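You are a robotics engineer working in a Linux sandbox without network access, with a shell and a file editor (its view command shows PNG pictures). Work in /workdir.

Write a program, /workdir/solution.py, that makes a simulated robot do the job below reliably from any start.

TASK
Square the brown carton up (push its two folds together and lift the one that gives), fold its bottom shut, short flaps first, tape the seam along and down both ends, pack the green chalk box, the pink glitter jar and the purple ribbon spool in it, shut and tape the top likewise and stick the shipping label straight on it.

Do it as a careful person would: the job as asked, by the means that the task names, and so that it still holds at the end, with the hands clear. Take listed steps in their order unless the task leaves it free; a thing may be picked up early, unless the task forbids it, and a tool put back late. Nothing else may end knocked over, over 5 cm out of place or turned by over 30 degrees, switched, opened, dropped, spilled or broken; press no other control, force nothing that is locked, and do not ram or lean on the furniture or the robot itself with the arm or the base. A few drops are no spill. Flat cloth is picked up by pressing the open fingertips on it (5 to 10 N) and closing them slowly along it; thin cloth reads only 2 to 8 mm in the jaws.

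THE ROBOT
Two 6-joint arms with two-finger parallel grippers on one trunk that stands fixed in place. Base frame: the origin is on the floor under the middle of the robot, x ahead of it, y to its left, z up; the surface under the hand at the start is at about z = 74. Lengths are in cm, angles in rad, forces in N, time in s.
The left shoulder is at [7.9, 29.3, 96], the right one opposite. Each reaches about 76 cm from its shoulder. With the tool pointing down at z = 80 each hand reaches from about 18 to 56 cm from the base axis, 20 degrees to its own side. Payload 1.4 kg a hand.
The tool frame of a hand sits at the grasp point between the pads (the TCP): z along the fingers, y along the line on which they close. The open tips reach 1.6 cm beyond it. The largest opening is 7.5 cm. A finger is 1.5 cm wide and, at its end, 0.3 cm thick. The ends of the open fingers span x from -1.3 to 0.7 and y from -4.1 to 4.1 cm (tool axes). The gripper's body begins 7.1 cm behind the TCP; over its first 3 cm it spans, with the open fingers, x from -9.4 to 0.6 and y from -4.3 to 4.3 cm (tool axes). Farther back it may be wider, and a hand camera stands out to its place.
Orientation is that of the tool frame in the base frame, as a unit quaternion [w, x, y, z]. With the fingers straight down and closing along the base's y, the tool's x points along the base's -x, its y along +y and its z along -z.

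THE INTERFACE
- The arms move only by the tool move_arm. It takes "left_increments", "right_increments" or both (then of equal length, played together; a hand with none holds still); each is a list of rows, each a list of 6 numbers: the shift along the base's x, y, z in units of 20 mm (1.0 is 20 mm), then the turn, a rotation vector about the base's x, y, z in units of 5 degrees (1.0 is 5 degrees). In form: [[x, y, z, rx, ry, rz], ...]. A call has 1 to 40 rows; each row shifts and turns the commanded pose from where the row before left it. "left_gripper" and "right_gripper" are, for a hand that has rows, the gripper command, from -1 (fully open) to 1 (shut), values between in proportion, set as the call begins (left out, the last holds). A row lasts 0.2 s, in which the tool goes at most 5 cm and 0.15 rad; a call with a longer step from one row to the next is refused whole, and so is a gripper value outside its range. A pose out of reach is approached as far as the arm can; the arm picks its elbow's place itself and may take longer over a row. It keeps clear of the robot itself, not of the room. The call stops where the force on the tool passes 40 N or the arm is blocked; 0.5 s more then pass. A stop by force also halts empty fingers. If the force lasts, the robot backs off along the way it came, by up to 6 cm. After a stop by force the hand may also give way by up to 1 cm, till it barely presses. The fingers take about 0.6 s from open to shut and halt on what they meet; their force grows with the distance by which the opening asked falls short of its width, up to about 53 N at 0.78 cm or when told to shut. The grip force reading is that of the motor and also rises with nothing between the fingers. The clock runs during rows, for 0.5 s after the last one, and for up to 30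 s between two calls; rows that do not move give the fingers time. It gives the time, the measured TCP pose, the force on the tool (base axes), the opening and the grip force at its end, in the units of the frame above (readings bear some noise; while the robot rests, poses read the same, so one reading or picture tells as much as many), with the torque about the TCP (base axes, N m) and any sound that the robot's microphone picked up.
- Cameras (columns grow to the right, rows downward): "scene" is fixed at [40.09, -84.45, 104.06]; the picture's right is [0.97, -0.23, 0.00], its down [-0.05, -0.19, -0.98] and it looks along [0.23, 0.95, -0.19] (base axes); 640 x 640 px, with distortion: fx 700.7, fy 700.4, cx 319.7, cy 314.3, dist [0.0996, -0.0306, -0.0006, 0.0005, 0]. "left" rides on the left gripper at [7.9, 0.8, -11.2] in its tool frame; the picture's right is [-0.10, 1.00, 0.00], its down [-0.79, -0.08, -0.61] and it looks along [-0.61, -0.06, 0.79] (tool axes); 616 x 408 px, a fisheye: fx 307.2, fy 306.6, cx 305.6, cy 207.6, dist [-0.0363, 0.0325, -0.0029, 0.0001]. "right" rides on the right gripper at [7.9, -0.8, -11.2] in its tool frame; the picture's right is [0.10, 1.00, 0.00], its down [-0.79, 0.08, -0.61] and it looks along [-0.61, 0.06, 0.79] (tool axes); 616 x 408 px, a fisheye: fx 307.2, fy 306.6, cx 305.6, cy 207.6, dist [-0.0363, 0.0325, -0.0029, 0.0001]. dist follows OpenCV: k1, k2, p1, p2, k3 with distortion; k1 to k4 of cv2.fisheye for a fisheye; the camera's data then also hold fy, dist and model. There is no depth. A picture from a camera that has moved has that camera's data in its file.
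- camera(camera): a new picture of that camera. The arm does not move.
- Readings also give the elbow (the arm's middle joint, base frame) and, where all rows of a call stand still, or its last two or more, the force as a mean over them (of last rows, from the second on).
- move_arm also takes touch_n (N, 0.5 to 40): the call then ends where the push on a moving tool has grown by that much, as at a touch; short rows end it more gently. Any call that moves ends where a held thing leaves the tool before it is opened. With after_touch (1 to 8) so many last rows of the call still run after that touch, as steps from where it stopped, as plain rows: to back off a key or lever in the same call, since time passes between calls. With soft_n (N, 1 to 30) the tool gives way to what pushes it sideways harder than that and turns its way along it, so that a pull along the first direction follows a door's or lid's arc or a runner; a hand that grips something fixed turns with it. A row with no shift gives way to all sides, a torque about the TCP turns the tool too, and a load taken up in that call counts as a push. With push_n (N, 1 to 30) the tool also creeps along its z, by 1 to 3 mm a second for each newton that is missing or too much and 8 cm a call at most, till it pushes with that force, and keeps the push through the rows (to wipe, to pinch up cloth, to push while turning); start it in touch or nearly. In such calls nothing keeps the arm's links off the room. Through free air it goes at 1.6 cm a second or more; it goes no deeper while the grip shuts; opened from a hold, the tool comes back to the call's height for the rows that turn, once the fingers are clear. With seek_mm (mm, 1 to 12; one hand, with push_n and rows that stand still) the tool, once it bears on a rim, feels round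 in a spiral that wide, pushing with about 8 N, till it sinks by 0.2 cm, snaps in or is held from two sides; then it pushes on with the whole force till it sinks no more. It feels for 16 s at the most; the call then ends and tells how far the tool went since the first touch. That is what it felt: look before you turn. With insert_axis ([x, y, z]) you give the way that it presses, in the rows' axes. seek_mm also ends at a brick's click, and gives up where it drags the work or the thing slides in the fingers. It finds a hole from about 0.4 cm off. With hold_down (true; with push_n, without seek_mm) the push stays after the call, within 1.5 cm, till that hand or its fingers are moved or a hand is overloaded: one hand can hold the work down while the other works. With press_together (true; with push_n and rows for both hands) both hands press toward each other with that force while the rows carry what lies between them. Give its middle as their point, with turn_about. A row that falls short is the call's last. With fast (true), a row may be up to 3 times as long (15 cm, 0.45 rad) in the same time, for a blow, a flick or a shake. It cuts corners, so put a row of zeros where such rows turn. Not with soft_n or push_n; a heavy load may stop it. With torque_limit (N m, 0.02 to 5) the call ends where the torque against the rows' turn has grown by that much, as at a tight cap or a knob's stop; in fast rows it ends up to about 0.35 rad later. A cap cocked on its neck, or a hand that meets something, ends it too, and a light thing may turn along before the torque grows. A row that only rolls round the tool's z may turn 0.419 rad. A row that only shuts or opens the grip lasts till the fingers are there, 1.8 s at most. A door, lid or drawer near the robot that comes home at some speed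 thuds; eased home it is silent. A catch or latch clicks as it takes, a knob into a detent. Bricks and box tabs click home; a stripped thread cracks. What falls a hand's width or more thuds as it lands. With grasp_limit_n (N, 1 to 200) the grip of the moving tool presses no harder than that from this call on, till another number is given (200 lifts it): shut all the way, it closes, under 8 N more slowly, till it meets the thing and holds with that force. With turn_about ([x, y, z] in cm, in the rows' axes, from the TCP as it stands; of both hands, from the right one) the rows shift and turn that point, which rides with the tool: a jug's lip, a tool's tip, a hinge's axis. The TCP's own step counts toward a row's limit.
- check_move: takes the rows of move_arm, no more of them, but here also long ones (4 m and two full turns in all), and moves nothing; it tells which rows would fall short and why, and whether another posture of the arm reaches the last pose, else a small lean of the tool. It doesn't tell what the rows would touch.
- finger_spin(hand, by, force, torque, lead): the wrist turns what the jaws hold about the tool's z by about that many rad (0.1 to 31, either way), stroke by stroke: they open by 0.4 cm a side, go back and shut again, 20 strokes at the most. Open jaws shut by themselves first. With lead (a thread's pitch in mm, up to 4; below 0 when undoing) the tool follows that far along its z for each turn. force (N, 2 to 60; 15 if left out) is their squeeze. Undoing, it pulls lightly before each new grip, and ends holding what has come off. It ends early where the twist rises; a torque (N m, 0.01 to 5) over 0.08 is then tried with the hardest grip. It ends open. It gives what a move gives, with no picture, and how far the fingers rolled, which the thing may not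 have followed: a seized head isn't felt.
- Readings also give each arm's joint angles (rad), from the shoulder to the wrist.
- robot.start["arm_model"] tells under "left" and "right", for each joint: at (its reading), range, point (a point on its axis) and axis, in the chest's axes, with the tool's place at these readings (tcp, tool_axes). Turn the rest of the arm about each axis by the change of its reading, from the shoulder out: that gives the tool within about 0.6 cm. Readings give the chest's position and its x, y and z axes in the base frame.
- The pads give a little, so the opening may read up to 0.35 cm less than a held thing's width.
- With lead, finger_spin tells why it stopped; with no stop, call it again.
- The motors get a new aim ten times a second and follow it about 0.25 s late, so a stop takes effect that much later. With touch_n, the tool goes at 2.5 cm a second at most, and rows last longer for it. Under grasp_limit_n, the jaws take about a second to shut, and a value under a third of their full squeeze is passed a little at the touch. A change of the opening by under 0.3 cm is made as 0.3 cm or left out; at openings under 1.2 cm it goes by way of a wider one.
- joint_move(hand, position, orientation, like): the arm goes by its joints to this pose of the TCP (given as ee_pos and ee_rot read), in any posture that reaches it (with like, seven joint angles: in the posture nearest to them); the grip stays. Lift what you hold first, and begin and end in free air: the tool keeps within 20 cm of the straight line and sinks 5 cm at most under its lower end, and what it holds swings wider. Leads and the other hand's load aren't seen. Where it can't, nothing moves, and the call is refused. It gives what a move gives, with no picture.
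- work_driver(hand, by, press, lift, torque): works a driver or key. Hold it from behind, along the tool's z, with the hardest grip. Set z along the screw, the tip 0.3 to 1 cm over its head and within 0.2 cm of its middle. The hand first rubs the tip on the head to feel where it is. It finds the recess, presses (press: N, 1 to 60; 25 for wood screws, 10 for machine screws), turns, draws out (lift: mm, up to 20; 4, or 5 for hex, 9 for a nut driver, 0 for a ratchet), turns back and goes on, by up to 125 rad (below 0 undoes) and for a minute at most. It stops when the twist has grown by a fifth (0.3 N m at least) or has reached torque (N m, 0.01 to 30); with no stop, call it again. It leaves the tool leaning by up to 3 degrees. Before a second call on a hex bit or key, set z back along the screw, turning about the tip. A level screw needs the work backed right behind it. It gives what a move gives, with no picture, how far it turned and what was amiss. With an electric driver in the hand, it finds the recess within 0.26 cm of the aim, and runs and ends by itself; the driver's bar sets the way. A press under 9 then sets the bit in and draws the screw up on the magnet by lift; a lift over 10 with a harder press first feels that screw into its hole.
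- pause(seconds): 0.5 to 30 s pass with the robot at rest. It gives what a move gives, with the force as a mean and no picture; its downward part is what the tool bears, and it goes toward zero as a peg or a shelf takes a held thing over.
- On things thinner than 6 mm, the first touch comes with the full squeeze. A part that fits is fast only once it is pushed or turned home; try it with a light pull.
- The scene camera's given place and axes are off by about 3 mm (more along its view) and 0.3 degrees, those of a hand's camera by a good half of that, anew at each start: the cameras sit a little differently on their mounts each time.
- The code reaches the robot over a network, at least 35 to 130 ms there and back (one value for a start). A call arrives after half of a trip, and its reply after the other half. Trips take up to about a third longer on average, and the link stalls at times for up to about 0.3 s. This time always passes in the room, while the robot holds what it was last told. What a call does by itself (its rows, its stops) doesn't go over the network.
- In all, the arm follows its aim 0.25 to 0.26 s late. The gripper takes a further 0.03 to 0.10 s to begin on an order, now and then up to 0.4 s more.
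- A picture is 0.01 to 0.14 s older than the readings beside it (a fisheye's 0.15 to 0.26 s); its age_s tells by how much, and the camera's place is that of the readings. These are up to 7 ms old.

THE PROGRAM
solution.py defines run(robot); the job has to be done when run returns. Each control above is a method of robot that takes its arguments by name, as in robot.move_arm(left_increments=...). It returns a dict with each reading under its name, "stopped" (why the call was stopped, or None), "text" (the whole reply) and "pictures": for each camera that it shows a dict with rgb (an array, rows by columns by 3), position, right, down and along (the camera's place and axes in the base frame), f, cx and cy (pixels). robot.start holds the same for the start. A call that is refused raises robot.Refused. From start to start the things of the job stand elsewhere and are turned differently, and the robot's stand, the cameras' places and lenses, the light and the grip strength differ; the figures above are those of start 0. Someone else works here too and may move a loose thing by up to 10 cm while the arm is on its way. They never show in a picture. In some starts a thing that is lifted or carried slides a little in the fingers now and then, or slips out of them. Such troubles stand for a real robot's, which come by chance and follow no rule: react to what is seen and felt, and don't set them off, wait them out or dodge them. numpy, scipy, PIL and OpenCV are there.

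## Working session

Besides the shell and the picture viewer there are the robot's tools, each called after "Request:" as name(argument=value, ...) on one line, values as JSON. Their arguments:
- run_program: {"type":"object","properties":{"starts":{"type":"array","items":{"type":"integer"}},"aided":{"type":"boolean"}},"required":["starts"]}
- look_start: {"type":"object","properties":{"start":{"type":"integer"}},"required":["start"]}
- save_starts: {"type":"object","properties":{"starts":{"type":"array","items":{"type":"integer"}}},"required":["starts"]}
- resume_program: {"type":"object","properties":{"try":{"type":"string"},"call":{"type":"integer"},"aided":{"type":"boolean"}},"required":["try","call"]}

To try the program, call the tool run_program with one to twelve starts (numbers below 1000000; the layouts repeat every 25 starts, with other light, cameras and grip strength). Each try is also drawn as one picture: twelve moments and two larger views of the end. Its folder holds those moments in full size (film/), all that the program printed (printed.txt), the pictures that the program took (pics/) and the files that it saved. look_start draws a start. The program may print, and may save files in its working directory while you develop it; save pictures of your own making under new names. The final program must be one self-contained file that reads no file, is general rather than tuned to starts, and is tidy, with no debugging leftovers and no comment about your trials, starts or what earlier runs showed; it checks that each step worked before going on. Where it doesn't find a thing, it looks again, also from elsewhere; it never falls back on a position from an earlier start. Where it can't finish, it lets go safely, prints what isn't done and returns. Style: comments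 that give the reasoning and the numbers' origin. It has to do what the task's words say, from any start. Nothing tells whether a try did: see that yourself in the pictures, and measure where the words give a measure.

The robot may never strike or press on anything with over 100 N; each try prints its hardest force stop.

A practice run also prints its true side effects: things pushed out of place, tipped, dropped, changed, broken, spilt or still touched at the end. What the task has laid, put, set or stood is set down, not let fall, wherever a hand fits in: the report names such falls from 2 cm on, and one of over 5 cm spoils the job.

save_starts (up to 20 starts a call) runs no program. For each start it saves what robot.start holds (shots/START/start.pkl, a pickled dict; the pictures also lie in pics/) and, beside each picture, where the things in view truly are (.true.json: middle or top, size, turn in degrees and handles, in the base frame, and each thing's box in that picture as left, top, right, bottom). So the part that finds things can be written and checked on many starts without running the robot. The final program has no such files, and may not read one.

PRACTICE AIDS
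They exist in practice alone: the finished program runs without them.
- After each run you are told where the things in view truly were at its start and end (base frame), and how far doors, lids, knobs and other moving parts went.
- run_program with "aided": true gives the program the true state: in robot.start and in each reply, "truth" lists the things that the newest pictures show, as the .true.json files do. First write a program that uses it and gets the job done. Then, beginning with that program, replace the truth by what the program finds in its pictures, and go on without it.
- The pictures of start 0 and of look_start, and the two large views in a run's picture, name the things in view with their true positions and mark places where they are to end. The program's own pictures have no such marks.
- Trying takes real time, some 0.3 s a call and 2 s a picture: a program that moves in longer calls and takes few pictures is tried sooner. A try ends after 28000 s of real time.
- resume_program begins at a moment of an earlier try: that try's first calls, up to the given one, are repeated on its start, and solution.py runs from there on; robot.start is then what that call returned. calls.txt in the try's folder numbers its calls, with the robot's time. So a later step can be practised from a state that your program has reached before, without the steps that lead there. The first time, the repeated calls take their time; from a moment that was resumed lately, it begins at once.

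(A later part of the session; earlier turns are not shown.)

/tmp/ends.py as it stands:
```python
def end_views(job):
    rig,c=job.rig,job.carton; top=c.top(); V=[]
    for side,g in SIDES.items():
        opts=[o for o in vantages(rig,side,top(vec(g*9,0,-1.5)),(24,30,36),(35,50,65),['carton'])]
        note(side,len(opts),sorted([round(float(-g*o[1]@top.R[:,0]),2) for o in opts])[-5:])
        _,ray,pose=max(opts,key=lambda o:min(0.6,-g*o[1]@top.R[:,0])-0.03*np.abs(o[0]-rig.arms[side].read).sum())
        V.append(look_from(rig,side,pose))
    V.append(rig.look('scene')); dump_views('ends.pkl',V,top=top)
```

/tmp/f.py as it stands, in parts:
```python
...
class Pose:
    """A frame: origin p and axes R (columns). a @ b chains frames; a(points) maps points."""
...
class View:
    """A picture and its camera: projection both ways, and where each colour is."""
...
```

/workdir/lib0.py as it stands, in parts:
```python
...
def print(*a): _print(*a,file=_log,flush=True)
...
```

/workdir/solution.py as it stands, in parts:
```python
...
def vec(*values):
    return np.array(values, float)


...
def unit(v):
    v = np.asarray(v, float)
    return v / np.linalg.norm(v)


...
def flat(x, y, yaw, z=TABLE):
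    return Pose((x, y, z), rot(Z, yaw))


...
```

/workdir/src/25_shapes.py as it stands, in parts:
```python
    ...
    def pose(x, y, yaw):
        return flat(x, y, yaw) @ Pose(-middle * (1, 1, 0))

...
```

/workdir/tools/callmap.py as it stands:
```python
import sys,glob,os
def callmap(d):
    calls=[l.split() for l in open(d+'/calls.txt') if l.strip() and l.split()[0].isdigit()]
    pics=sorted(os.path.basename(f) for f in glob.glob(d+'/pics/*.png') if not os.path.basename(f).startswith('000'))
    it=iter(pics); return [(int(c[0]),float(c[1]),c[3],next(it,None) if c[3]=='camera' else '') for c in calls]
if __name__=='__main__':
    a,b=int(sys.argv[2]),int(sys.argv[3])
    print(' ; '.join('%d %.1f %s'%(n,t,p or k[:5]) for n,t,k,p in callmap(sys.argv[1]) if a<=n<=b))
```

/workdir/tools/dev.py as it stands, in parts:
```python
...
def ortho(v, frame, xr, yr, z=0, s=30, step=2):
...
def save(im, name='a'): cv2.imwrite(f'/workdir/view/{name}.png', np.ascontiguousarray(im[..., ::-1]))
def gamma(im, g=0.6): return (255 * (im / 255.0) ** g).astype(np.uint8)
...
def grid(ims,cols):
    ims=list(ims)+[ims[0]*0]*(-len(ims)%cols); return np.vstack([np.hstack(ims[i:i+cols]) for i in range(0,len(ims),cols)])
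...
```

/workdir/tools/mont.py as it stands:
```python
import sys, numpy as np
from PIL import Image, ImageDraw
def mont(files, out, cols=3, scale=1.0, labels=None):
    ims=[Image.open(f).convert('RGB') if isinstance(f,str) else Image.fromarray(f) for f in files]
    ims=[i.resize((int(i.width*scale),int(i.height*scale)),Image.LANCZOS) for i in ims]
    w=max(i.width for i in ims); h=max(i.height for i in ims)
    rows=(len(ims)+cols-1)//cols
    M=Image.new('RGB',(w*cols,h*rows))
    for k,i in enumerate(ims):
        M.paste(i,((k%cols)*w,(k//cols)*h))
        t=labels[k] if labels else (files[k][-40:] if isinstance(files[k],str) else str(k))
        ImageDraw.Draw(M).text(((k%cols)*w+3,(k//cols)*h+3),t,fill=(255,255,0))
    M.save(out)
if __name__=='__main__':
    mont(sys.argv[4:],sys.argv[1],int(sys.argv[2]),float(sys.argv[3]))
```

View /workdir/runs/161_start299/film.png

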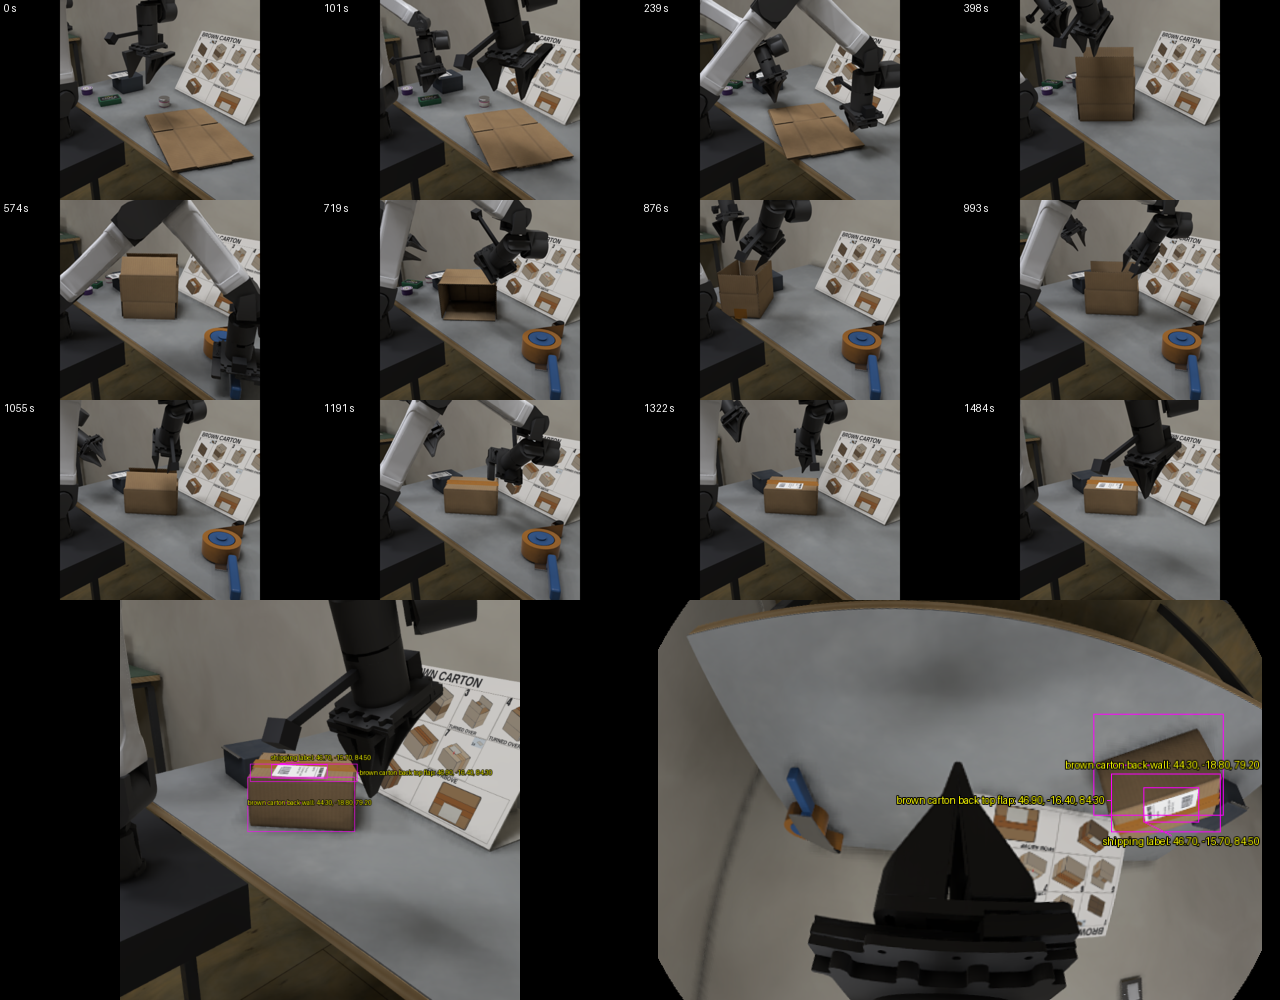

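```bash
cd /workdir && cat tools/ends.py; ls runs/161_start299/pics | grep png | tail -50 | tr '\n' ' '; grep -n "def fetch_gun" -B60 -A110 solution.py | sed -n 1,220p
```

```text
# usage: ends.py RUN start:x,y,yaw ... : best head-on views of both end walls AFTER the top is taped, and the top
exec(open('/workdir/tools/dev.py').read())
def load(f):
    pic=json.load(open(f)); pic['rgb']=cv2.imread(f[:-4]+'png')[...,::-1].copy(); return View(pic)
rows=[]; S=166
for a in sys.argv[2:]:
    s,rest=a.split(':'); x,y,yaw=map(float,rest.split(','))
    top=flat(x,y,yaw+180,84.5); top=top@Pose((0,-3.6,0))
    fs=sorted(glob.glob(f'/workdir/runs/{sys.argv[1]}_start{s}/pics/*.json'))[-40:]
    N=[int(os.path.basename(f).split('_')[0]) for f in fs]
    k=max(i for i in range(1,len(N)) if N[i]-N[i-1]>33)   # the long gap is the taping
    V=[load(f) for f in fs[k:]]
    L=top@Pose((10.35,0,0),np.column_stack([Y,Z,X])); R=top@Pose((-10.35,0,0),np.column_stack([-Y,Z,-X]))
    ims=[]
    for F in (R,L):
        def score(v):
            im=ortho(v,F,(-5,5),(-9,-1),s=3,step=0).astype(float); card=((im[...,0]>1.2*im[...,2]+4)&(im[...,0]>35)).mean()
            p=F(vec(0,-5,0)); return min(card,0.8)*(unit(v.pose.p-p)@F.R[:,2])/np.linalg.norm(v.pose.p-p)**0.5*((p-v.pose.p)@v.pose.R[:,2]>0)
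        ims.append(gamma(ortho(max(V,key=score),F,(-10,10),(-15,5),s=S/20,step=0)[:S,:S],0.8))
    def score(v):
        im=ortho(v,top,(-4,4),(1.5,5.5),s=3,step=0).astype(float); p=top.p
        return (im.min(2)>120).mean()*unit(v.pose.p-p)[2]*((p-v.pose.p)@v.pose.R[:,2]>0)+0.02*V.index(v)*((im.min(2)>120).mean()>0.3)
    ims.append(gamma(ortho(max(V,key=score),top,(-13,13),(-13,13),s=S/26,step=0)[:S,:S],0.8))
    cv2.putText(ims[0],s,(3,15),0,0.6,(255,255,0),2); rows+=[cv2.resize(i,(S,S)) for i in ims]
save(grid(rows,9))
671_scene.png 674_right.png 676_right.png 678_right.png 680_right.png 682_right.png 684_right.png 690_right.png 697_left.png 699_right.png 700_scene.png 703_right.png 706_left.png 708_left.png 710_left.png 712_left.png 714_left.png 717_right.png 719_right.png 721_right.png 723_right.png 725_right.png 729_left.png 731_right.png 732_scene.png 735_right.png 738_left.png 740_left.png 742_left.png 744_left.png 746_left.png 749_right.png 751_right.png 753_right.png 755_right.png 757_right.png 761_left.png 763_right.png 764_scene.png 767_right.png 770_left.png 772_left.png 774_left.png 776_left.png 778_left.png 781_right.png 783_right.png 785_right.png 787_right.png 789_right.png 1905-
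1906-HOLD = 11.5  # N; the creases yield to about 10, and at 14 the robot takes the arm for blocked
1907-
1908-
1909-def holding_tool(z, lean):
1910-    return tip_at(vec(6.5, 0, z), aslant(0, lean + max(0, z - 2)), EDGE)
1911-
1912-
1913-def hold_shut(rig, carton):
1914-    """Presses both creased long flaps down with the left hand's fingers, one on each."""
1915-    lid = carton.lid()
1916-    # The steeper the hand, the less its soft wrist bends.
1917-    lean = next((lean for lean in range(28, 36, 2)
1918-                 if all(rig.margin("left", lid @ holding_tool(z, lean)) > 0.1 for z in (2, 7.5))), 36)
1919-    travel(rig, "left", lid @ holding_tool(7.5, lean), gap=7.5)
1920-    confirm(rig, carton)
1921-    rig.go("left", lid @ holding_tool(3.5, lean), speed=0.7)
1922-    rig.go("left", lid @ holding_tool(2, lean), speed=0.4, gap=4.0, push=-4 * Z)
1923-    # The fingers now stay as they are: closing, they would drag one flap over the other.
1924-    rig.go("left", lid @ holding_tool(0.2, lean), speed=0.25, push=-HOLD * Z, rest=3)
1925-    if (rig.where("left")(EDGE) - lid.p)[2] > 1.6:
1926-        raise Trouble("the long flaps do not go down")
1927-
1928-
1929-# ---------------------------------------------------------------- the tape gun
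1930-# Frame: origin on the table under the pressure roller as the gun lies on its side plate,
1931-# x from the handle to the head, y toward the blade and the roll.
1932-
1933-ROLLER, MIDPLANE, HANDLE = 1.2, 2.9, 2.2  # the roller's radius, the middle plane's height, the handle's width
1934-GUN_WEIGHT, GUN_MIDDLE = 3.5, vec(-12, 5, MIDPLANE)
1935-ROLL = vec(-10.5, 6.2, 5.3)  # the middle of the roll's upper face
1936-GUN_BALLS = np.array([(0, 0, z, 1.4) for z in (-1.6, 0, 1.6)] + [(-3, 1.5, z, 1.8) for z in (-1.2, 1.2)]
1937-                     + [(-10.5 + 2.8 * cosd(t), 6.2 + 2.8 * sind(t), 0, 2.9) for t in range(0, 360, 45)]
1938-                     + [(x, 3.35, 0, 1.9) for x in np.arange(-28.5, -14, 2.5)]) + (0, 0, MIDPLANE, 0)
1939-
1940-
1941-def on_handle(x, lean, camera_to_head=False):
1942-    return Pose((x, 3.35, MIDPLANE - 0.4), axes(vec(sind(lean), 0, -cosd(lean)), y=-Y if camera_to_head else Y))
1943-
1944-
1945-# Only the working grip lets the wrist lead the gun along the seam, but it takes a gun only near by and
1946-# turned to the left. The others reach ever farther, and hold it ever farther from its weight.
1947-WORK_GRIP = on_handle(-19, 10, True)
1948-CARRY_GRIPS = [on_handle(*at) for at in ((-21.5, 10), (-21.5, 25), (-22, 40), (-24, 48))]
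1949-TURNED_GRIPS = [on_handle(-21.5, 10, True), on_handle(-23, -10, True)]  # for one that has fallen head toward the robot
1950-
1951-
1952-def carry_grip(rig, *places):
1953-    """The first grip in which the gun is easily reached at all these places, or else the best."""
1954-    return max(CARRY_GRIPS + TURNED_GRIPS,
1955-               key=lambda grip: min(0.15, *(rig.margin("right", place @ grip) for place in places)))
1956-
1957-
1958-def burden(rig, grip):
1959-    """Tells the right arm that it bears the gun in this grip."""
1960-    arm = rig.arms["right"]
1961-    arm.holds, arm.held = ("gun", grip), placed(grip.inv(), GUN_BALLS)
1962-    arm.weight, arm.weight_at, arm.push_at = GUN_WEIGHT, grip.inv()(GUN_MIDDLE), grip.inv()(MIDPLANE * Z)
1963-
1964-
1965:def fetch_gun(rig):
1966-    """Finds the gun. If it has fallen, or been moved, out of reach, it is drawn to where its handle can
1967-    be taken however it is turned. Fingertips may skate on the roll, so they are set down a little
1968-    apart behind its hub (2.8 cm wide, 0.5 cm high), which stops them."""
1969-    for _ in range(8):  # while the hub is out of reach, too, a slide gains only some 2 cm
1970-        gun = find(rig, "gun", "right")
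1971-        grip = gun @ carry_grip(rig, gun)
1972-        leaning = eased(rig, "right", grip)
1973-        if rig.margin("right", leaning) > 0.08 and alike(leaning, grip, 1, 19):
1974-            return
1975-        way = [gun + t * (vec(40, -45, TABLE + ROLL[2]) - gun(ROLL)) for t in np.linspace(0, 1, 5)]
1976-        toward = unit(way[-1].p - gun.p)
1977-        # Leaning 50 degrees, the hand reaches 69 cm from its turret, and its camera still clears the gun.
1978-        behind = np.clip(69 - np.linalg.norm(gun(ROLL)[:2] - (6, -30)), 0, 3.8)
1979-        grips = reach_over(rig, "gun", way, [{"right": ROLL - behind * toward @ gun.R}], leans=(0, 15, 30, 45, 50))
1980-        rig.grip("right", 1.5)
1981-        put(rig, "gun", way[2])  # it may stay behind
1982-        push = 4 * toward - 6 * Z  # the pull keeps the soft wrist from giving way
1983-        give = max(strain("right", pose @ grips["right"], push) for pose in way)
1984-        slide(rig, grips, way, push * min(1, 0.105 / give))
1985-    raise Trouble("the gun is out of reach")
1986-
1987-
1988-def take_gun(rig, choose):
1989-    fetch_gun(rig)
1990-    grip = close_in(rig, "right", "gun", choose, 6.0, hover=7)
1991-    rig.homes.setdefault("gun", rig.things["gun"])
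1992-    rig.grip("right", 0, grasp_limit_n=200)
1993-    if not -0.4 < rig.gap("right") - HANDLE < 0.7:
1994-        raise Trouble("missed the gun's handle")
1995-    burden(rig, grip)
1996-    del rig.room["gun"]
1997-    rise(rig, "right", 5, speed=1.0)
1998-
1999-
2000-def lay_gun(rig, place):
2001-    grip = rig.arms["right"].holds[1]
2002-    travel(rig, "right", eased(rig, "right", place @ grip + 4 * Z), speed=2.2)
2003-    rig.settle("right")
2004-    rig.go("right", eased(rig, "right", place @ grip), speed=0.6)
2005-    rig.arms["right"].empty()
2006-    put(rig, "gun", place)
2007-    rig.go("right", rig.aim("right"))  # the arm no longer bears its weight
2008-    rig.grip("right", 6.0)
2009-    rise(rig, "right", 7)
2010-
2011-
2012-def move_gun(rig, place):
2013-    for _ in range(3):
2014-        if alike(rig.things["gun"], place, 2.5, 8):
2015-            return
2016-        take_gun(rig, lambda gun: carry_grip(rig, gun, place))
2017-        lay_gun(rig, place)
2018-        find(rig, "gun", "right")
2019-    raise Trouble("the gun does not come to lie where it should")
2020-
2021-
2022-def measure_grip(rig):
2023-    """How the gun truly sits in the working grip, from the rims of its roll and core in the hand's camera."""
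2024-    def grip(dx, dy, dz, pitch):
2025-        return WORK_GRIP.turned(rot(Y, pitch), WORK_GRIP.p) + (dx, dy, dz)
2026-
2027-    def misses(numbers):
2028-        return ((view.project((tool @ grip(*numbers).inv())(points)) - pixels) * normals).sum(1)
2029-
2030-    view, tool, ring, numbers = rig.look("right"), rig.where("right"), circle(1, 0, 90), np.zeros(4)
2031-    warmth = view.chroma[..., 0] - view.chroma[..., 1]
2032-    for reach in (35, 15, 7, 4):
2033-        gun, found = tool @ grip(*numbers).inv(), []
2034-        # Glare may bleach the roll, so its blue core leads.
2035-        for radius, channel in [(3.75, -warmth)] + [(5.5, warmth)] * (reach < 10):
2036-            rim = radius * ring + ROLL
2037-            pixels, normals, sharp = view.edges(channel, gun(rim), ring @ gun.R.T, np.cross(Z, ring) @ gun.R.T,
2038-                                                reach, 0.1)
2039-            found.append((rim[sharp], pixels[sharp], normals[sharp]))
2040-        points, pixels, normals = map(np.concatenate, zip(*found))
2041-        if len(points) < 15:
2042-            raise Trouble("the gun is not in the hand as it should be")
2043-        numbers = least_squares(lambda numbers: np.r_[misses(numbers), reach * numbers * (0, 1, 1, 0.03)],
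2044-                                numbers, loss="soft_l1").x
2045-    numbers[1:] -= (numbers[1], 0, 1.2)  # what a gun that sits true reads, by the dark seam round its core
2046-    burden(rig, grip(*numbers))
2047-    if np.linalg.norm(numbers[:3]) > 1.8 or not -13 < numbers[3] < 6:  # the wrist has room to make so much good
2048-        raise Trouble("the gun has slid in the fingers")
2049-    return grip(*numbers)
2050-
2051-
2052-def gun_tool(x, z, lean, grip=WORK_GRIP):
2053-    """The tool, in the carton's top frame, with the roller at (x, z) and the handle leaning lean
2054-    degrees the way it goes."""
2055-    along, toward_blade = vec(-sind(lean), 0, -cosd(lean)), vec(-cosd(lean), 0, sind(lean))
2056-    roller = Pose((x, 0, z), np.column_stack([along, toward_blade, np.cross(along, toward_blade)]))
2057-    return roller @ Pose(-MIDPLANE * Z) @ grip
2058-
2059-
2060-AT_WALL = HALF[0] + ROLLER
2061-TAIL = -4.1  # where the strip ends on each end wall: short of the other seam's strip
2062-# The left hand on the far flap, low beside the gun's way and rolled so that its camera passes over the feeder.
2063-# The first of these bends the wrist least; the others stretch the arm ever less.
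2064-BRACES = [tip_at(vec(6, -5.6, 0), aslant(bearing, 64) @ rot(Z, -55), EDGE) for bearing in range(-51, -35, 3)]
2065-
2066-
2067-def tape_seam(rig, carton):
2068-    """Rolls one strip up the right end, along the seam and down the left end, where the blade cuts
2069-    it. The left hand holds the flaps down, then the carton against the roller's push. Once the tape
2070-    sticks the strip is finished come what may, as breaking off would tear it."""
2071-    top, arm = carton.top(), rig.arms["right"]
2072-
2073-    def roll(x, z, lean, ahead, down, rest=0):
2074-        # The left hand takes up most of the push, as far as its soft wrist allows; the table takes the rest.
2075-        held = vec(0, 0, rig.arms["left"].push[2]) - 0.6 * max(ahead, -5.8) * top.R[:, 0]
```

```bash
cd /workdir && P=runs/161_start299/pics; python3 tools/mont.py view/m.png 3 0.75 $P/690_right.png $P/699_right.png $P/703_right.png $P/717_right.png $P/719_right.png $P/721_right.png $P/723_right.png $P/725_right.png $P/731_right.png; grep -n "^def find" -B45 -A60 solution.py
```

```text
1061-            yield look_from(rig, side, pose)
1062-
1063-
1064-def block_at(name, pose):
1065-    return pose @ BLOCKS[name][0], BLOCKS[name][1]
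1066-
1067-
1068-def plain(name, pose):
1069-    """Round things have no heading."""
1070-    return pose if name in SHAPES else Pose(pose.p)
1071-
1072-
1073-def parts_of(name):
1074-    return (name, "label") if name == "feeder" else (name,)
1075-
1076-
1077-def put(rig, name, pose):
1078-    rig.things[name] = pose = plain(name, pose)
1079-    rig.room.update({part: block_at(part, pose) for part in parts_of(name)})
1080-
1081-
1082-def recognise(rig, views, name, area=EVERYWHERE):
1083-    """Notes a thing's place if the views show it. A true fit agrees in 60 to 80 % of the pixels
1084-    or of the rim (print and glare take the rest), a chance one in under 35 %. A doubtful find
1085-    from afar is looked at from near by."""
1086-    taken = [block for other, block in rig.room.items() if other not in (name, *UNKNOWN)]
1087-    pose, quality = search(views, name, area, taken)
1088-    if quality <= 0.4:
1089-        doubtful = area is EVERYWHERE and quality > 0.25
1090-        return doubtful and look_near(rig, name, "left" if pose.p[1] > -15 else "right", pose)
1091-    if name in ("flat carton", "chalk box") and name in rig.things and pose.R[:, 0] @ rig.things[name].R[:, 0] < 0:
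1092-        pose = pose @ Pose(R=rot(Z, 180))  # their outlines look the same from both ends
1093-    put(rig, name, pose)
1094-    return True
1095-
1096-
1097-def look_near(rig, name, side, pose):
1098-    middle, views = pose(CLUES[name][1] if name in CLUES else 2 * Z), []
1099-    for view in islice(outlooks(rig, side, middle, through=(*parts_of(name), *UNKNOWN)), 4):
1100-        views.append(view)
1101-        if len(views) > 1 and recognise(rig, views, name, (middle[:2] - 16, middle[:2] + 16)):
1102-            return True
1103-    return False
1104-
1105-
1106:def find(rig, name, side):
1107-    """Looks for a thing round its last place, then all over the table."""
1108-    if name not in rig.things or not look_near(rig, name, side, rig.things[name]):
1109-        views = []
1110-        for side, g in SIDES.items():
1111-            park(rig, OTHER[side])
1112-            for x, y in product((40, 60), (5, 30, 55)):
1113-                views += islice(outlooks(rig, side, vec(x, g * y - 15, TABLE + 3), through=UNKNOWN), 1)
1114-        if not recognise(rig, views, name):
1115-            raise Trouble(f"the {name} is not to be found")
1116-    return rig.things[name]
1117-
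1118-
1119-def park(rig, side):
1120-    if not alike(rig.aim(side), PARK[side], 3, 10):
1121-        travel(rig, side, PARK[side])
1122-
1123-
1124-def spotted(rig, side, name):
1125-    """A thing's exact place, if the hand's camera shows it about where it is on record."""
1126-    before, view = rig.things[name], rig.look(side)
1127-    if name in SHAPES:
1128-        now, quality = refine([view], name, [before])
1129-    else:
1130-        now, quality = search([view], name, (before.p[:2] - 5, before.p[:2] + 5))
1131-    if quality < 0.35 or not alike(now, before, 1.5, 8):
1132-        return None
1133-    # The flatter the line of sight, the less it tells of a small thing's distance.
1134-    ray = unit(before.p - view.pose.p) * (1, 1, 0) * (name in ITEMS)
1135-    return now + (before.p - now.p) @ ray * ray
1136-
1137-
1138-def close_in(rig, side, name, choose, gap, hover=6.0):
1139-    """Takes the open fingers down round a thing, in the grip (in its frame) that choose(its pose)
1140-    gives, and returns that grip. Someone may move it meanwhile, so the hand looks from above and once
1141-    more when it is down; it does without that only if a search has just found the thing unmoved."""
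1142-    def tool(up):
1143-        return eased(rig, side, rig.things[name] @ grip + up * Z)
1144-
1145-    unmoved = False
1146-    for _ in range(6):
1147-        grip = choose(rig.things[name])
1148-        travel(rig, side, tool(hover), gap=gap, rest=2)
1149-        now = spotted(rig, side, name)
1150-        if now or unmoved:
1151-            put(rig, name, now or rig.things[name])
1152-            rig.go(side, tool(2.5))
1153-            rig.settle(side)
1154-            rig.go(side, tool(0), speed=0.6, rest=2)
1155-            if rig.lag(side)[2] < 0.7 and (spotted(rig, side, name) or unmoved):
1156-                return grip
1157-            rise(rig, side, hover, speed=1.2)
1158-        before = rig.things[name]
1159-        unmoved = alike(find(rig, name, side), before, 1.5, 6)
1160-    raise Trouble(f"the {name} does not stay in its place")
1161-
1162-
1163-# ---------------------------------------------------------------- the flat carton
1164-# Frame: origin on the table under its middle, x from the raised fold (where the long wall
1165-# lies on top) to the low fold, y along the folds. Sizes are fitted to its outline in pictures.
1166-
```

View /workdir/view/m.png

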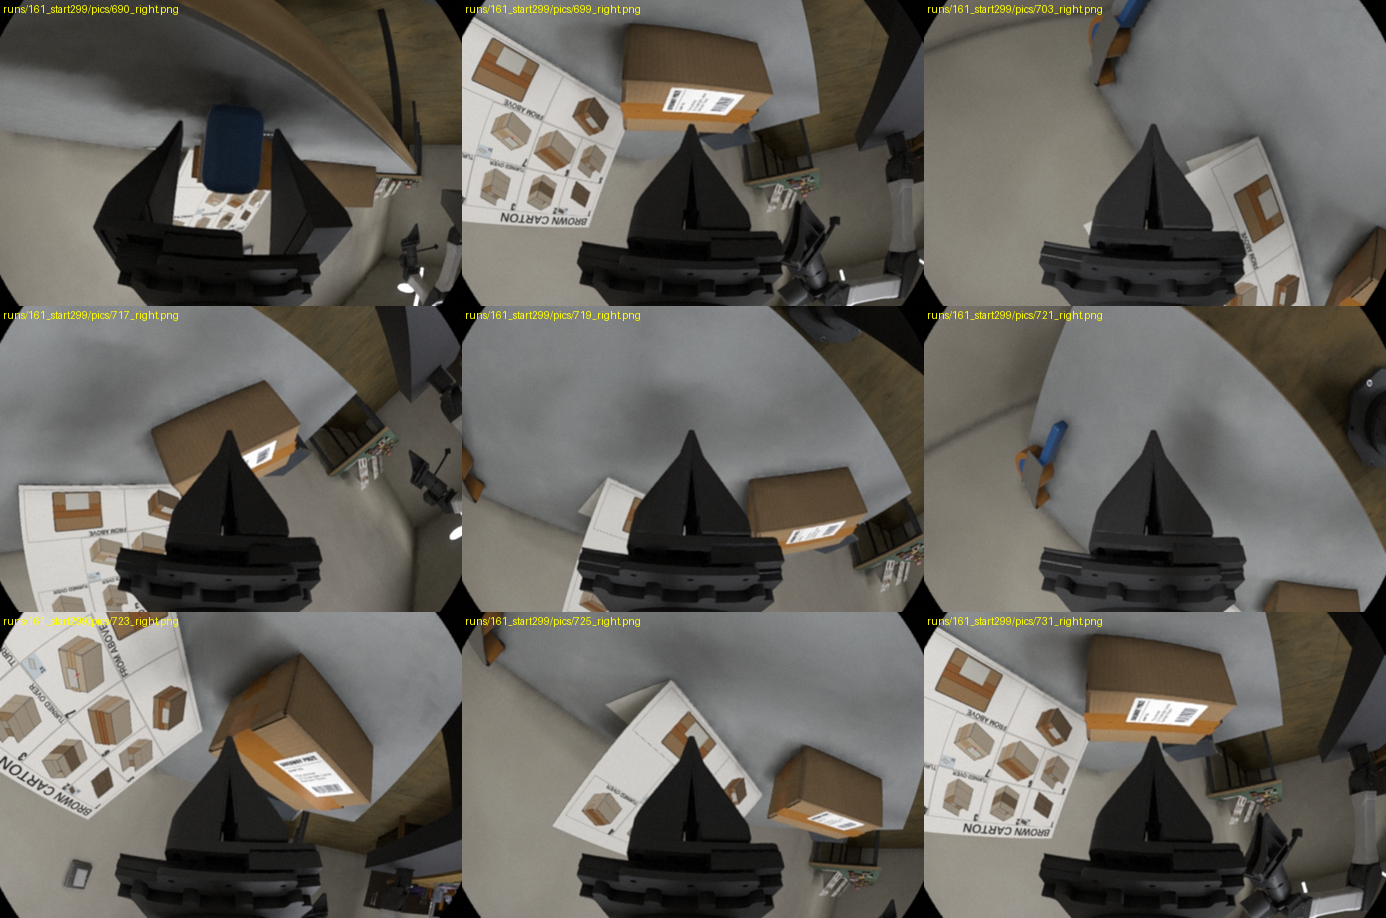

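```bash
cd /workdir && cat tools/dev.py | head -40; cat > /tmp/a.py <<'E'
exec(open('/workdir/tools/dev.py').read())
def load(f):
    pic=json.load(open(f)); pic['rgb']=cv2.imread(f[:-4]+'png')[...,::-1].copy(); return View(pic)
P='/workdir/runs/161_start299/pics/'
ims=[]
for n,(u,v) in (('703_right',(250,50)),('721_right',(150,210)),('735_right',(250,50)),('753_right',(150,210))):
    im=cv2.imread(P+n+'.png')[...,::-1]
    u0,v0=max(0,u-80),max(0,v-80)
    ims.append(cv2.resize(im[v0:v0+160,u0:u0+160],None,fx=3,fy=3,interpolation=cv2.INTER_CUBIC))
    V=load(P+n+'.json'); print(n,V.pose.p)
V=load(P+'721_right.json')
ims.append(cv2.resize(ortho(V,Pose((65,-70,76)),(-30,30),(-30,30),s=8,step=10),(480,480)))
V=load(P+'703_right.json')
ims.append(cv2.resize(ortho(V,Pose((65,-70,76)),(-30,30),(-30,30),s=8,step=10),(480,480)))
save(grid([gamma(i,0.7) for i in ims],3))
E
rm -f view/a.png; python3 /tmp/a.py; python3 tools/callmap.py runs/161_start299 640 700 | cut -c1-150
```

```text
import os,sys,glob,pickle,json
sys.path.insert(0,'/workdir/tools')
_c=os.getcwd(); os.chdir('/tmp')
for _f in sorted(glob.glob('/workdir/src/[0-9]*.py'))+['/workdir/src/dev.py']: exec(compile(open(_f).read(),_f,'exec'))
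os.chdir(_c); _log=sys.stdout
import camlib as cl
from mont import mont
def ortho(v, frame, xr, yr, z=0, s=30, step=2):
    xs = np.arange(xr[0], xr[1], 1 / s); ys = np.arange(yr[1], yr[0], -1 / s); gx, gy = np.meshgrid(xs, ys)
    px = v.project(frame(np.column_stack([gx.ravel(), gy.ravel(), np.full(gx.size, z)]))).astype(np.float32).reshape(*gx.shape, 2)
    im = cv2.remap(np.ascontiguousarray(v.rgb), px[..., 0], px[..., 1], cv2.INTER_CUBIC)
    if step:
        for x in range(int(np.ceil(xr[0] / step)) * step, int(xr[1]) + 1, step):
            c = int((x - xr[0]) * s); cv2.putText(im, str(x), (c + 2, 12), 0, 0.4, (255, 255, 0))
            for y in range(int(np.ceil(yr[0] / step)) * step, int(yr[1]) + 1, step):
                r = int((yr[1] - y) * s); cv2.circle(im, (c, r), 1, (0, 255, 0), -1); cv2.putText(im, str(y), (2, r), 0, 0.4, (255, 255, 0))
    return im
def save(im, name='a'): cv2.imwrite(f'/workdir/view/{name}.png', np.ascontiguousarray(im[..., ::-1]))
def gamma(im, g=0.6): return (255 * (im / 255.0) ** g).astype(np.uint8)
def overlay(patch, parts, size=300):
    k=size/patch.size; im=cv2.resize(cv2.remap(np.ascontiguousarray(patch.view.rgb),patch.source,None,cv2.INTER_CUBIC),(size,size),interpolation=cv2.INTER_CUBIC); im=gamma(im,0.8)
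    hid=cv2.resize(cv2.remap(patch.view.hidden,patch.source,None,cv2.INTER_NEAREST),(size,size)); im[hid>0,2]=np.minimum(255,im[hid>0,2].astype(int)+60)
    for pts,c in parts:
        l=(pts-patch.pose.p)@patch.pose.R; px=(l[:,:2]/np.maximum(l[:,2:],2)*patch.focal+patch.size/2+0.5)*k-0.5
        cv2.polylines(im,[cv2.convexHull((16*px).astype(np.int32))],True,(0,255,255) if c else (255,255,0),1,cv2.LINE_AA,4)
    return im
def grid(ims,cols):
    ims=list(ims)+[ims[0]*0]*(-len(ims)%cols); return np.vstack([np.hstack(ims[i:i+cols]) for i in range(0,len(ims),cols)])
def tint_im(patch,c,size=300):
    t=cv2.resize(patch.tint(c),(size,size)); return np.dstack([(127+127*t).astype(np.uint8)]*3)
class StartRobot:
    def __init__(s,k): s.start=pickle.load(open(f'/workdir/shots/{k}/start.pkl','rb'))
    def camera(s,camera): return s.start
703_right [ 43.9 -50.  106. ]
721_right [ 25.8 -62.9 104.7]
735_right [ 43.9 -50.1 105.9]
753_right [ 25.9 -63.  104.7]
640 1276.8 move_ ; 641 1280.0 move_ ; 642 1280.0 674_right.png ; 643 1282.7 move_ ; 644 1282.7 676_right.png ; 645 1287.8 move_ ; 646 1287.8 678_right
```

View /workdir/view/a.png

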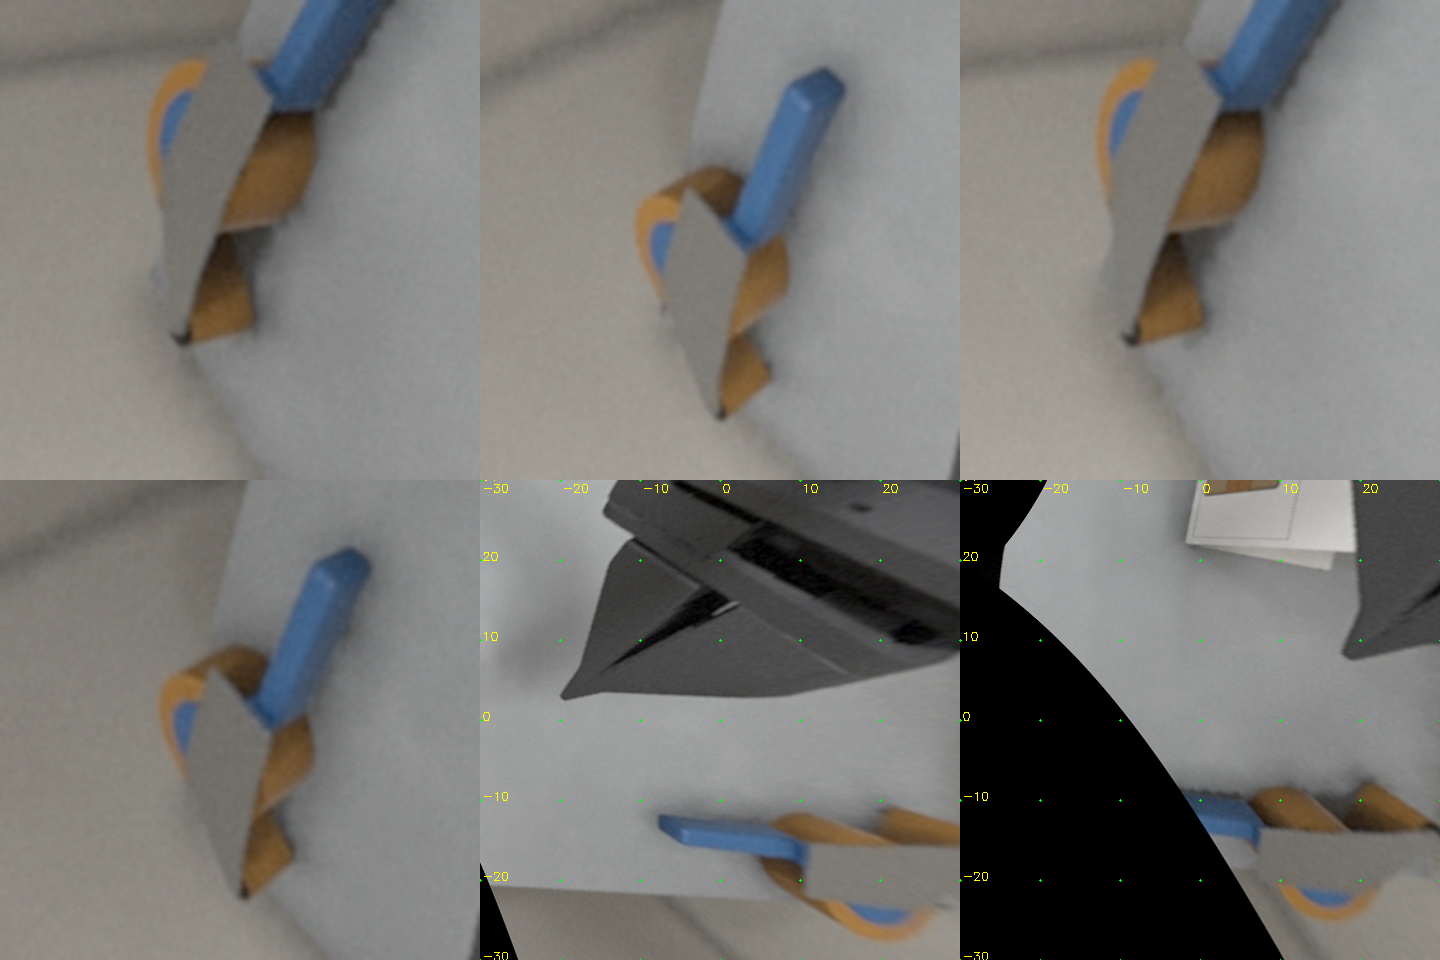

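```bash
cd /workdir && python3 tools/callmap.py runs/161_start299 640 690 | fold -w 220; ls runs/161_start299 runs/161_start299/film; python3 - <<'E'
import json,glob
for f in sorted(glob.glob('/workdir/runs/161_start299/pics/6[6-9]*.json')):
    d=json.load(open(f)); print(f[-14:],[round(x,1) for x in d['position']],[round(x,2) for x in d['along']])
E
grep -n "def put_gun_back\|put the gun back" -A3 -B3 solution.py | head -60; grep -n "^def travel" -A50 solution.py
```

```text
640 1276.8 move_ ; 641 1280.0 move_ ; 642 1280.0 674_right.png ; 643 1282.7 move_ ; 644 1282.7 676_right.png ; 645 1287.8 move_ ; 646 1287.8 678_right.png ; 647 1289.9 move_ ; 648 1290.0 680_right.png ; 649 1292.2 move_ 
; 650 1292.2 682_right.png ; 651 1295.4 move_ ; 652 1295.4 684_right.png ; 653 1296.7 move_ ; 654 1297.7 move_ ; 655 1298.6 move_ ; 656 1299.6 move_ ; 657 1301.5 move_ ; 658 1301.6 690_right.png ; 659 1303.2 move_ ; 660 
1305.0 move_ ; 661 1310.0 move_ ; 662 1311.0 move_ ; 663 1314.6 move_ ; 664 1319.3 move_ ; 665 1319.4 697_left.png ; 666 1322.3 move_ ; 667 1322.4 699_right.png ; 668 1322.5 700_scene.png ; 669 1327.7 move_ ; 670 1331.8 
move_ ; 671 1331.9 703_right.png ; 672 1334.7 move_ ; 673 1337.5 move_ ; 674 1337.6 706_left.png ; 675 1339.9 move_ ; 676 1339.9 708_left.png ; 677 1344.5 move_ ; 678 1344.5 710_left.png ; 679 1346.8 move_ ; 680 1346.9 7
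12_left.png ; 681 1349.7 move_ ; 682 1349.8 714_left.png ; 683 1353.0 move_ ; 684 1355.8 move_ ; 685 1355.9 717_right.png ; 686 1358.3 move_ ; 687 1358.4 719_right.png ; 688 1360.8 move_ ; 689 1360.9 721_right.png ; 690 
1364.6 move_
runs/161_start299:
calls.txt
film
film.png
pics
printed.txt
solution.py

runs/161_start299/film:
00_0s.png
01_101s.png
02_239s.png
03_398s.png
04_574s.png
05_719s.png
06_876s.png
07_993s.png
08_1055s.png
09_1191s.png
10_1322s.png
11_1484s.png
/668_left.json [32.0, 18.9, 104.5] [0.46, -0.84, -0.3]
670_right.json [39.2, -32.8, 109.7] [0.25, 0.74, -0.63]
671_scene.json [-10.1, -86.2, 118.8] [0.61, 0.68, -0.41]
674_right.json [27.2, -52.7, 106.2] [0.69, 0.18, -0.7]
676_right.json [35.6, -38.5, 106.5] [0.35, -0.15, -0.92]
678_right.json [22.6, -70.3, 85.2] [0.8, 0.6, -0.06]
680_right.json [22.2, -64.6, 99.0] [0.82, 0.44, -0.37]
682_right.json [37.6, -62.5, 99.5] [0.36, 0.66, -0.66]
684_right.json [23.5, -70.7, 85.2] [0.79, 0.62, -0.06]
690_right.json [23.4, -70.7, 78.3] [0.79, 0.61, -0.06]
/697_left.json [32.3, 18.8, 104.8] [0.45, -0.84, -0.3]
699_right.json [34.4, -40.5, 100.0] [0.51, 0.82, -0.28]
2817-STEPS = [("find the things", Job.look_round), ("make room", Job.make_room), ("square the carton", Job.square),
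2818-         ("stand it up", Job.stand), ("fold its bottom", Job.fold), ("tape its bottom", Job.tape),
2819-         ("turn it over", Job.turn_over), ("pack it", Job.pack), ("fold its top", Job.fold), ("tape its top", Job.tape),
2820:         ("stick the label on", Job.label), ("put the gun back", Job.tidy)]
2821-
2822-
2823-def take_step(job, what, step):
577:def travel(rig, side, pose, gap=None, rest=0, speed=3.2):
578-    """Takes one hand to pose through free air."""
579-    def raised(pose):
580-        q = inverse(side, pose)[0]
581-        ups = [inverse(side, pose + rise * Z) for rise in (4, 8, 14, 20)]
582-        return [up for up, margin in ups if margin > 0.1] + [q - (0, tilt, 0, 0, 0, 0) for tilt in (0.25, 0.5)]
583-
584-    here, other = rig.aim(side), rig.arms[OTHER[side]]
585-    if other.aim is other.outlook and clearances(rig, side, gap)(inverse(side, pose)[0])[1] < 2:
586-        park(rig, other.side)
587-    rig.arms[side].trim = np.zeros(6)  # it held for the last posture only
588-    # 2 cm covers the lag of the soft arms. If the robot finds that too near to itself, a wider way is taken.
589-    for berth in (2.0, 4.0, 6.0):
590-        path = [here]
591-        for q in route(clearances(rig, side, gap), inverse(side, here)[0], inverse(side, pose)[0],
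592-                       (raised(here), raised(pose)), berth):
593-            path += rig.swing(side, forward(side, q), speed=speed, start=path[-1])
594-        try:
595-            rig.play({side: path[1:]}, {side: gap}, rest=rest)
596-            return rig.catch_up(side)
597-        except Halted as why:
598-            if "would meet" not in str(why):
599-                raise
600-            reached = np.argmin([np.abs(inverse(side, step)[0] - rig.arms[side].read).max() for step in path])
601-            rig.play({side: path[:max(1, reached)][::-1]})
602-    raise NoWay("an arm would meet the robot")
603-
604-
605-def back_off(rig):
606-    """Ends all pushing and takes the hands out of touch; what they carry stays held."""
607-    def stepped(side, pose):
608-        with suppress(Halted):
609-            if rig.margin(side, pose) > 0.03:
610-                rig.go(side, pose, speed=1)
611-                if np.linalg.norm(rig.lag(side)) < 2:
612-                    return True
613-                rig.go(side, rig.where(side))  # it is caught; pulling on would only wind the arm up
614-        return False
615-
616-    for arm in rig.arms.values():
617-        arm.aim, arm.push, arm.trim = arm.where(), NO_PUSH, np.zeros(6)
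618-    with suppress(Halted):
619-        rig.play({side: [rig.aim(side)] * 2 for side in SIDES})
620-    for side, arm in rig.arms.items():
621-        if not arm.holds and clearances(rig, side)(arm.read)[2:].min() < 1.5:
622-            with suppress(Halted):
623-                rig.grip(side, rig.gap(side) + 3, grasp_limit_n=200)
624-            stepped(side, arm.aim + -3 * arm.aim.R[:, 2])
625-    ways = {side: [way for way in product((-1, 0, 1), (-1, 0, 1), (0, 1)) if any(way)] for side in SIDES}
626-    for _, side in product(range(7), SIDES):
627-        if clearances(rig, side)(rig.arms[side].read)[1:].min() < 1.5:
```

```bash
cd /workdir && sed -i 's/\[-40:\]/[-90:]/' tools/ends.py && rm -f view/a.png; python3 tools/ends.py 161 298:47.2,-18.1,-46 299:46.7,-15.7,-48 300:47.9,-19.8,-47 301:48.1,-16.9,-44 302:48.4,-19.7,-45 303:47.0,-15.4,-43 304:47.1,-18.9,-45 305:49.1,-19.7,-44 306:46.6,-16.3,-45 307:50.1,-17.6,-43 308:46.2,-15.7,-43 309:47.7,-17.2,-45
```

```text
(no output)
```

View /workdir/view/a.png

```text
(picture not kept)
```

```bash
cd /workdir && cmp solution.py final_161.py && cmp solution.py runs/161_start309/solution.py && echo same; cat > /tmp/b.py <<'E'
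exec(open('/workdir/tools/dev.py').read())
def load(f):
    pic=json.load(open(f)); pic['rgb']=cv2.imread(f[:-4]+'png')[...,::-1].copy(); return View(pic)
s='308'; x,y,yaw=46.2,-15.7,-43
top=flat(x,y,yaw+180,84.5); top=top@Pose((0,-3.6,0))
fs=sorted(glob.glob(f'/workdir/runs/161_start{s}/pics/*.json'))[-90:]
N=[int(os.path.basename(f).split('_')[0]) for f in fs]
k=max(i for i in range(1,len(N)) if N[i]-N[i-1]>33)
R=top@Pose((-10.35,0,0),np.column_stack([-Y,Z,-X]))
ims=[]
for f in fs[k:]:
    v=load(f); p=R(vec(0,-5,0))
    if unit(v.pose.p-p)@R.R[:,2]>0.03 and (p-v.pose.p)@v.pose.R[:,2]>0:
        im=cv2.resize(gamma(ortho(v,R,(-10,10),(-15,5),s=12,step=0),0.8),(240,240))
        cv2.putText(im,os.path.basename(f)[:-5],(3,15),0,0.5,(255,255,0),1); ims.append(im)
print(len(ims)); save(grid(ims,5))
E
rm -f view/a.png; python3 /tmp/b.py; grep -n "def pack" -A48 solution.py | sed -n 1,130p
```

```text
same
7
2177:def packed(x, y, z, bearing, sideways, endways):
2178-    return Pose((x, y, z), exp(np.radians([sideways, endways, 0])) @ rot(Z, bearing) @ DOWN)
2179-
2180-
2181-# Where the tool lets each go, in the carton's frame. The hand with its camera is longer than the
2182-# carton, so it leans away from the camera, which then clears the flaps.
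2183-# They stand in a row with the tall jar in the middle, where the short flaps do not reach down.
2184-PACKED = {"chalk box": packed(-7.7, 0, 5.3, 0, -4, 11), "glitter jar": packed(2.3, -1.2, 5.7, 180, -7, -11),
2185-          "ribbon spool": packed(7.3, 1.0, 5.7, 185, 4, -6)}
2186-
2187-
2188-def item_grip(name, bearing, lean):
2189-    """Tool pose, in a thing's frame, whose fingertips reach 1.5 cm down its sides. The chalk box
2190-    is taken near one end, so that the rest of it lies under the palm."""
2191-    along = 2.0 * (name == "chalk box") - max(0, lean - 20) / 35  # fingers that lie flat reach past the middle
2192-    at = rot(Z, bearing) @ vec(along, 0, ITEMS[name][2] - 1.5)
2193-    return Pose(at, aslant(bearing, lean)) @ Pose((0.3, 0, -1.6 + abs(lean) / 90))
2194-
2195-
2196-def grip_ease(rig, side, name, tool):
2197-    if rig.margin(side, tool) < 0.02:
2198-        return -1.0
2199-    way = [tool] + [eased(rig, side, tool + up * Z) for up in (3, 6)]  # the label may jut out halfway up
2200-    return min(1.5, ease(rig, side, way, ignore=(name, "table", "other arm")))
2201-
2202-
2203-def handiest(rig, side, name, pose, leans):
2204-    """The ease of the best grip on a thing at pose, and that grip; of equals, the earlier lean."""
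2205-    best = (-9, None)
2206-    for lean in leans:
2207-        grips = [item_grip(name, bearing, lean) for bearing in range(0, 360, 180 if name == "chalk box" else 15)]
2208-        option = max(((grip_ease(rig, side, name, pose @ grip), grip) for grip in grips), key=lambda option: option[0])
2209-        if option[0] > best[0] + 0.1:
2210-            best = option
2211-        if best[0] > 1.0:
2212-            break
2213-    return best
2214-
2215-
2216-def holding(rig, side, name):
2217-    return -0.7 < rig.gap(side) - ITEMS[name][1] < 0.4
2218-
2219-
2220-def check_hold(rig, side):
2221-    name = rig.arms[side].holds[0]
2222-    if not holding(rig, side, name):
2223-        raise Trouble(f"lost the {name}")
2224-
2225-
--
2267:def packing_way(rig, name, place):
2268-    """Straight down, but 1.4 cm farther from the end wall till the thing is inside."""
2269-    inward = -1.4 * np.sign(PACKED[name].p[0]) * (name != "glitter jar") * X
2270-    return [eased(rig, "left", place @ (PACKED[name] + (h * Z + (h > 3) * inward))) for h in (18, 14, 11, 8, 5, 2.5, 0)]
2271-
2272-
2273:def pack_item(rig, name, carton):
2274-    take_item(rig, "left", name, PACKING_LEANS)
2275-    way = packing_way(rig, name, carton.place)
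2276-    travel(rig, "left", way[0])
2277-    confirm(rig, carton)
2278-    rig.go("left", way[1])
2279-    rig.settle("left")
2280-    check_hold(rig, "left")
2281-    rig.go("left", *way[2:], speed=0.8)
2282-    let_go(rig, "left", 16)
2283-
2284-
2285-# ---------------------------------------------------------------- the label
2286-
2287-LABEL_Y = 3.4  # beside the seam, as on the leaflet
2288-PINCH, DROOP = 3.2, 25  # from the label's middle to where it is held, and the degrees by which it then hangs down
2289-SLANTS = 0, 15, -15, 30, -30, 38, 45, -45, 52, -60
2290-
2291-
2292-def label_grip(slant):
2293-    """The left hand, in the frame of the point where it pinches the label flat, slant degrees
2294-    off the label's length."""
2295-    return tip_at(np.zeros(3), rot(Y, 15) @ rot(Z, slant) @ axes(X, y=Z))
2296-
2297-
2298-def pinched(x, y, z):
2299-    """That point over the carton, the label hanging toward the right end."""
2300-    return Pose((x, y, z), rot(Z, 180))
2301-
2302-
2303-def thumb(x, z):
2304-    return tip_at(vec(x, LABEL_Y, z), aslant(150, 30), EDGE)
2305-
2306-
2307-def label_at(views, carton, pinch, droop):
2308-    """How far the label is from where it should be, if it is meant to reach out from the frame pinch and to
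2309-    droop so many degrees: a pose in that frame, or None if it is not there. In the arms' shadow it is as
2310-    grey as the table, so only that part of it counts which is seen against the carton."""
2311-    def model(x, y, yaw):
2312-        return [((pinch @ Pose((x, y, 0), rot(Z, yaw) @ rot(Y, droop)))(LABEL * (1, 1, 0) + PINCH * X), "paper")]
2313-
2314-    for view in views:
2315-        outline = cv2.convexHull(view.project(carton.middle()(cuboid(0.4 - HALF, HALF - 0.4))).astype(np.int32))
2316-        within = cv2.fillConvexPoly(np.zeros_like(view.hidden), outline, 1) > view.hidden
2317-        view.tints["paper"] = within * np.clip(3 - 16 * np.linalg.norm(view.chroma, axis=2), -1, 1).astype(np.float32)
2318-    (x, y, yaw), quality = fit(patches_of(views, pinch(PINCH * X), 9), model, [np.zeros(3)], vec(1, 1, 8))
2319-    return Pose((x, y, 0), rot(Z, yaw)) if quality > 0.6 and np.hypot(x, y) < 4 else None
2320-
2321-
--
2769:    def pack(self):
2770-        rig, carton = self.rig, self.carton
2771-        for name in ITEMS:  # one that has slipped from the fingers over the carton's opening is in it
2772-            if name in rig.room and (np.abs(carton.place.inv()(rig.things[name].p))[:2] < HALF[:2] - 2).all():
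2773-                del rig.room[name]
2774-        while names := [name for name in ITEMS if name in rig.room]:
2775-            # One that is hemmed in waits till the others have left room.
2776-            pack_item(rig, next(filter(self.at_hand, names), names[0]), carton)
2777-            see_carton(rig, carton)
2778-
2779-    def label(self):
2780-        rig, carton = self.rig, self.carton
2781-        if not carton.labelled:
2782-            if not rig.arms["left"].holds:
2783-                self.align()
2784-                take_label(rig, carton)
2785-            lay_label(rig, carton)
2786-        press_label(rig, carton)
2787-
2788-    def tidy(self):
2789-        rig = self.rig
2790-        park(rig, "left")
2791-        if "gun" in rig.homes:
2792-            home = dots(block_at("gun", rig.homes["gun"]))
```

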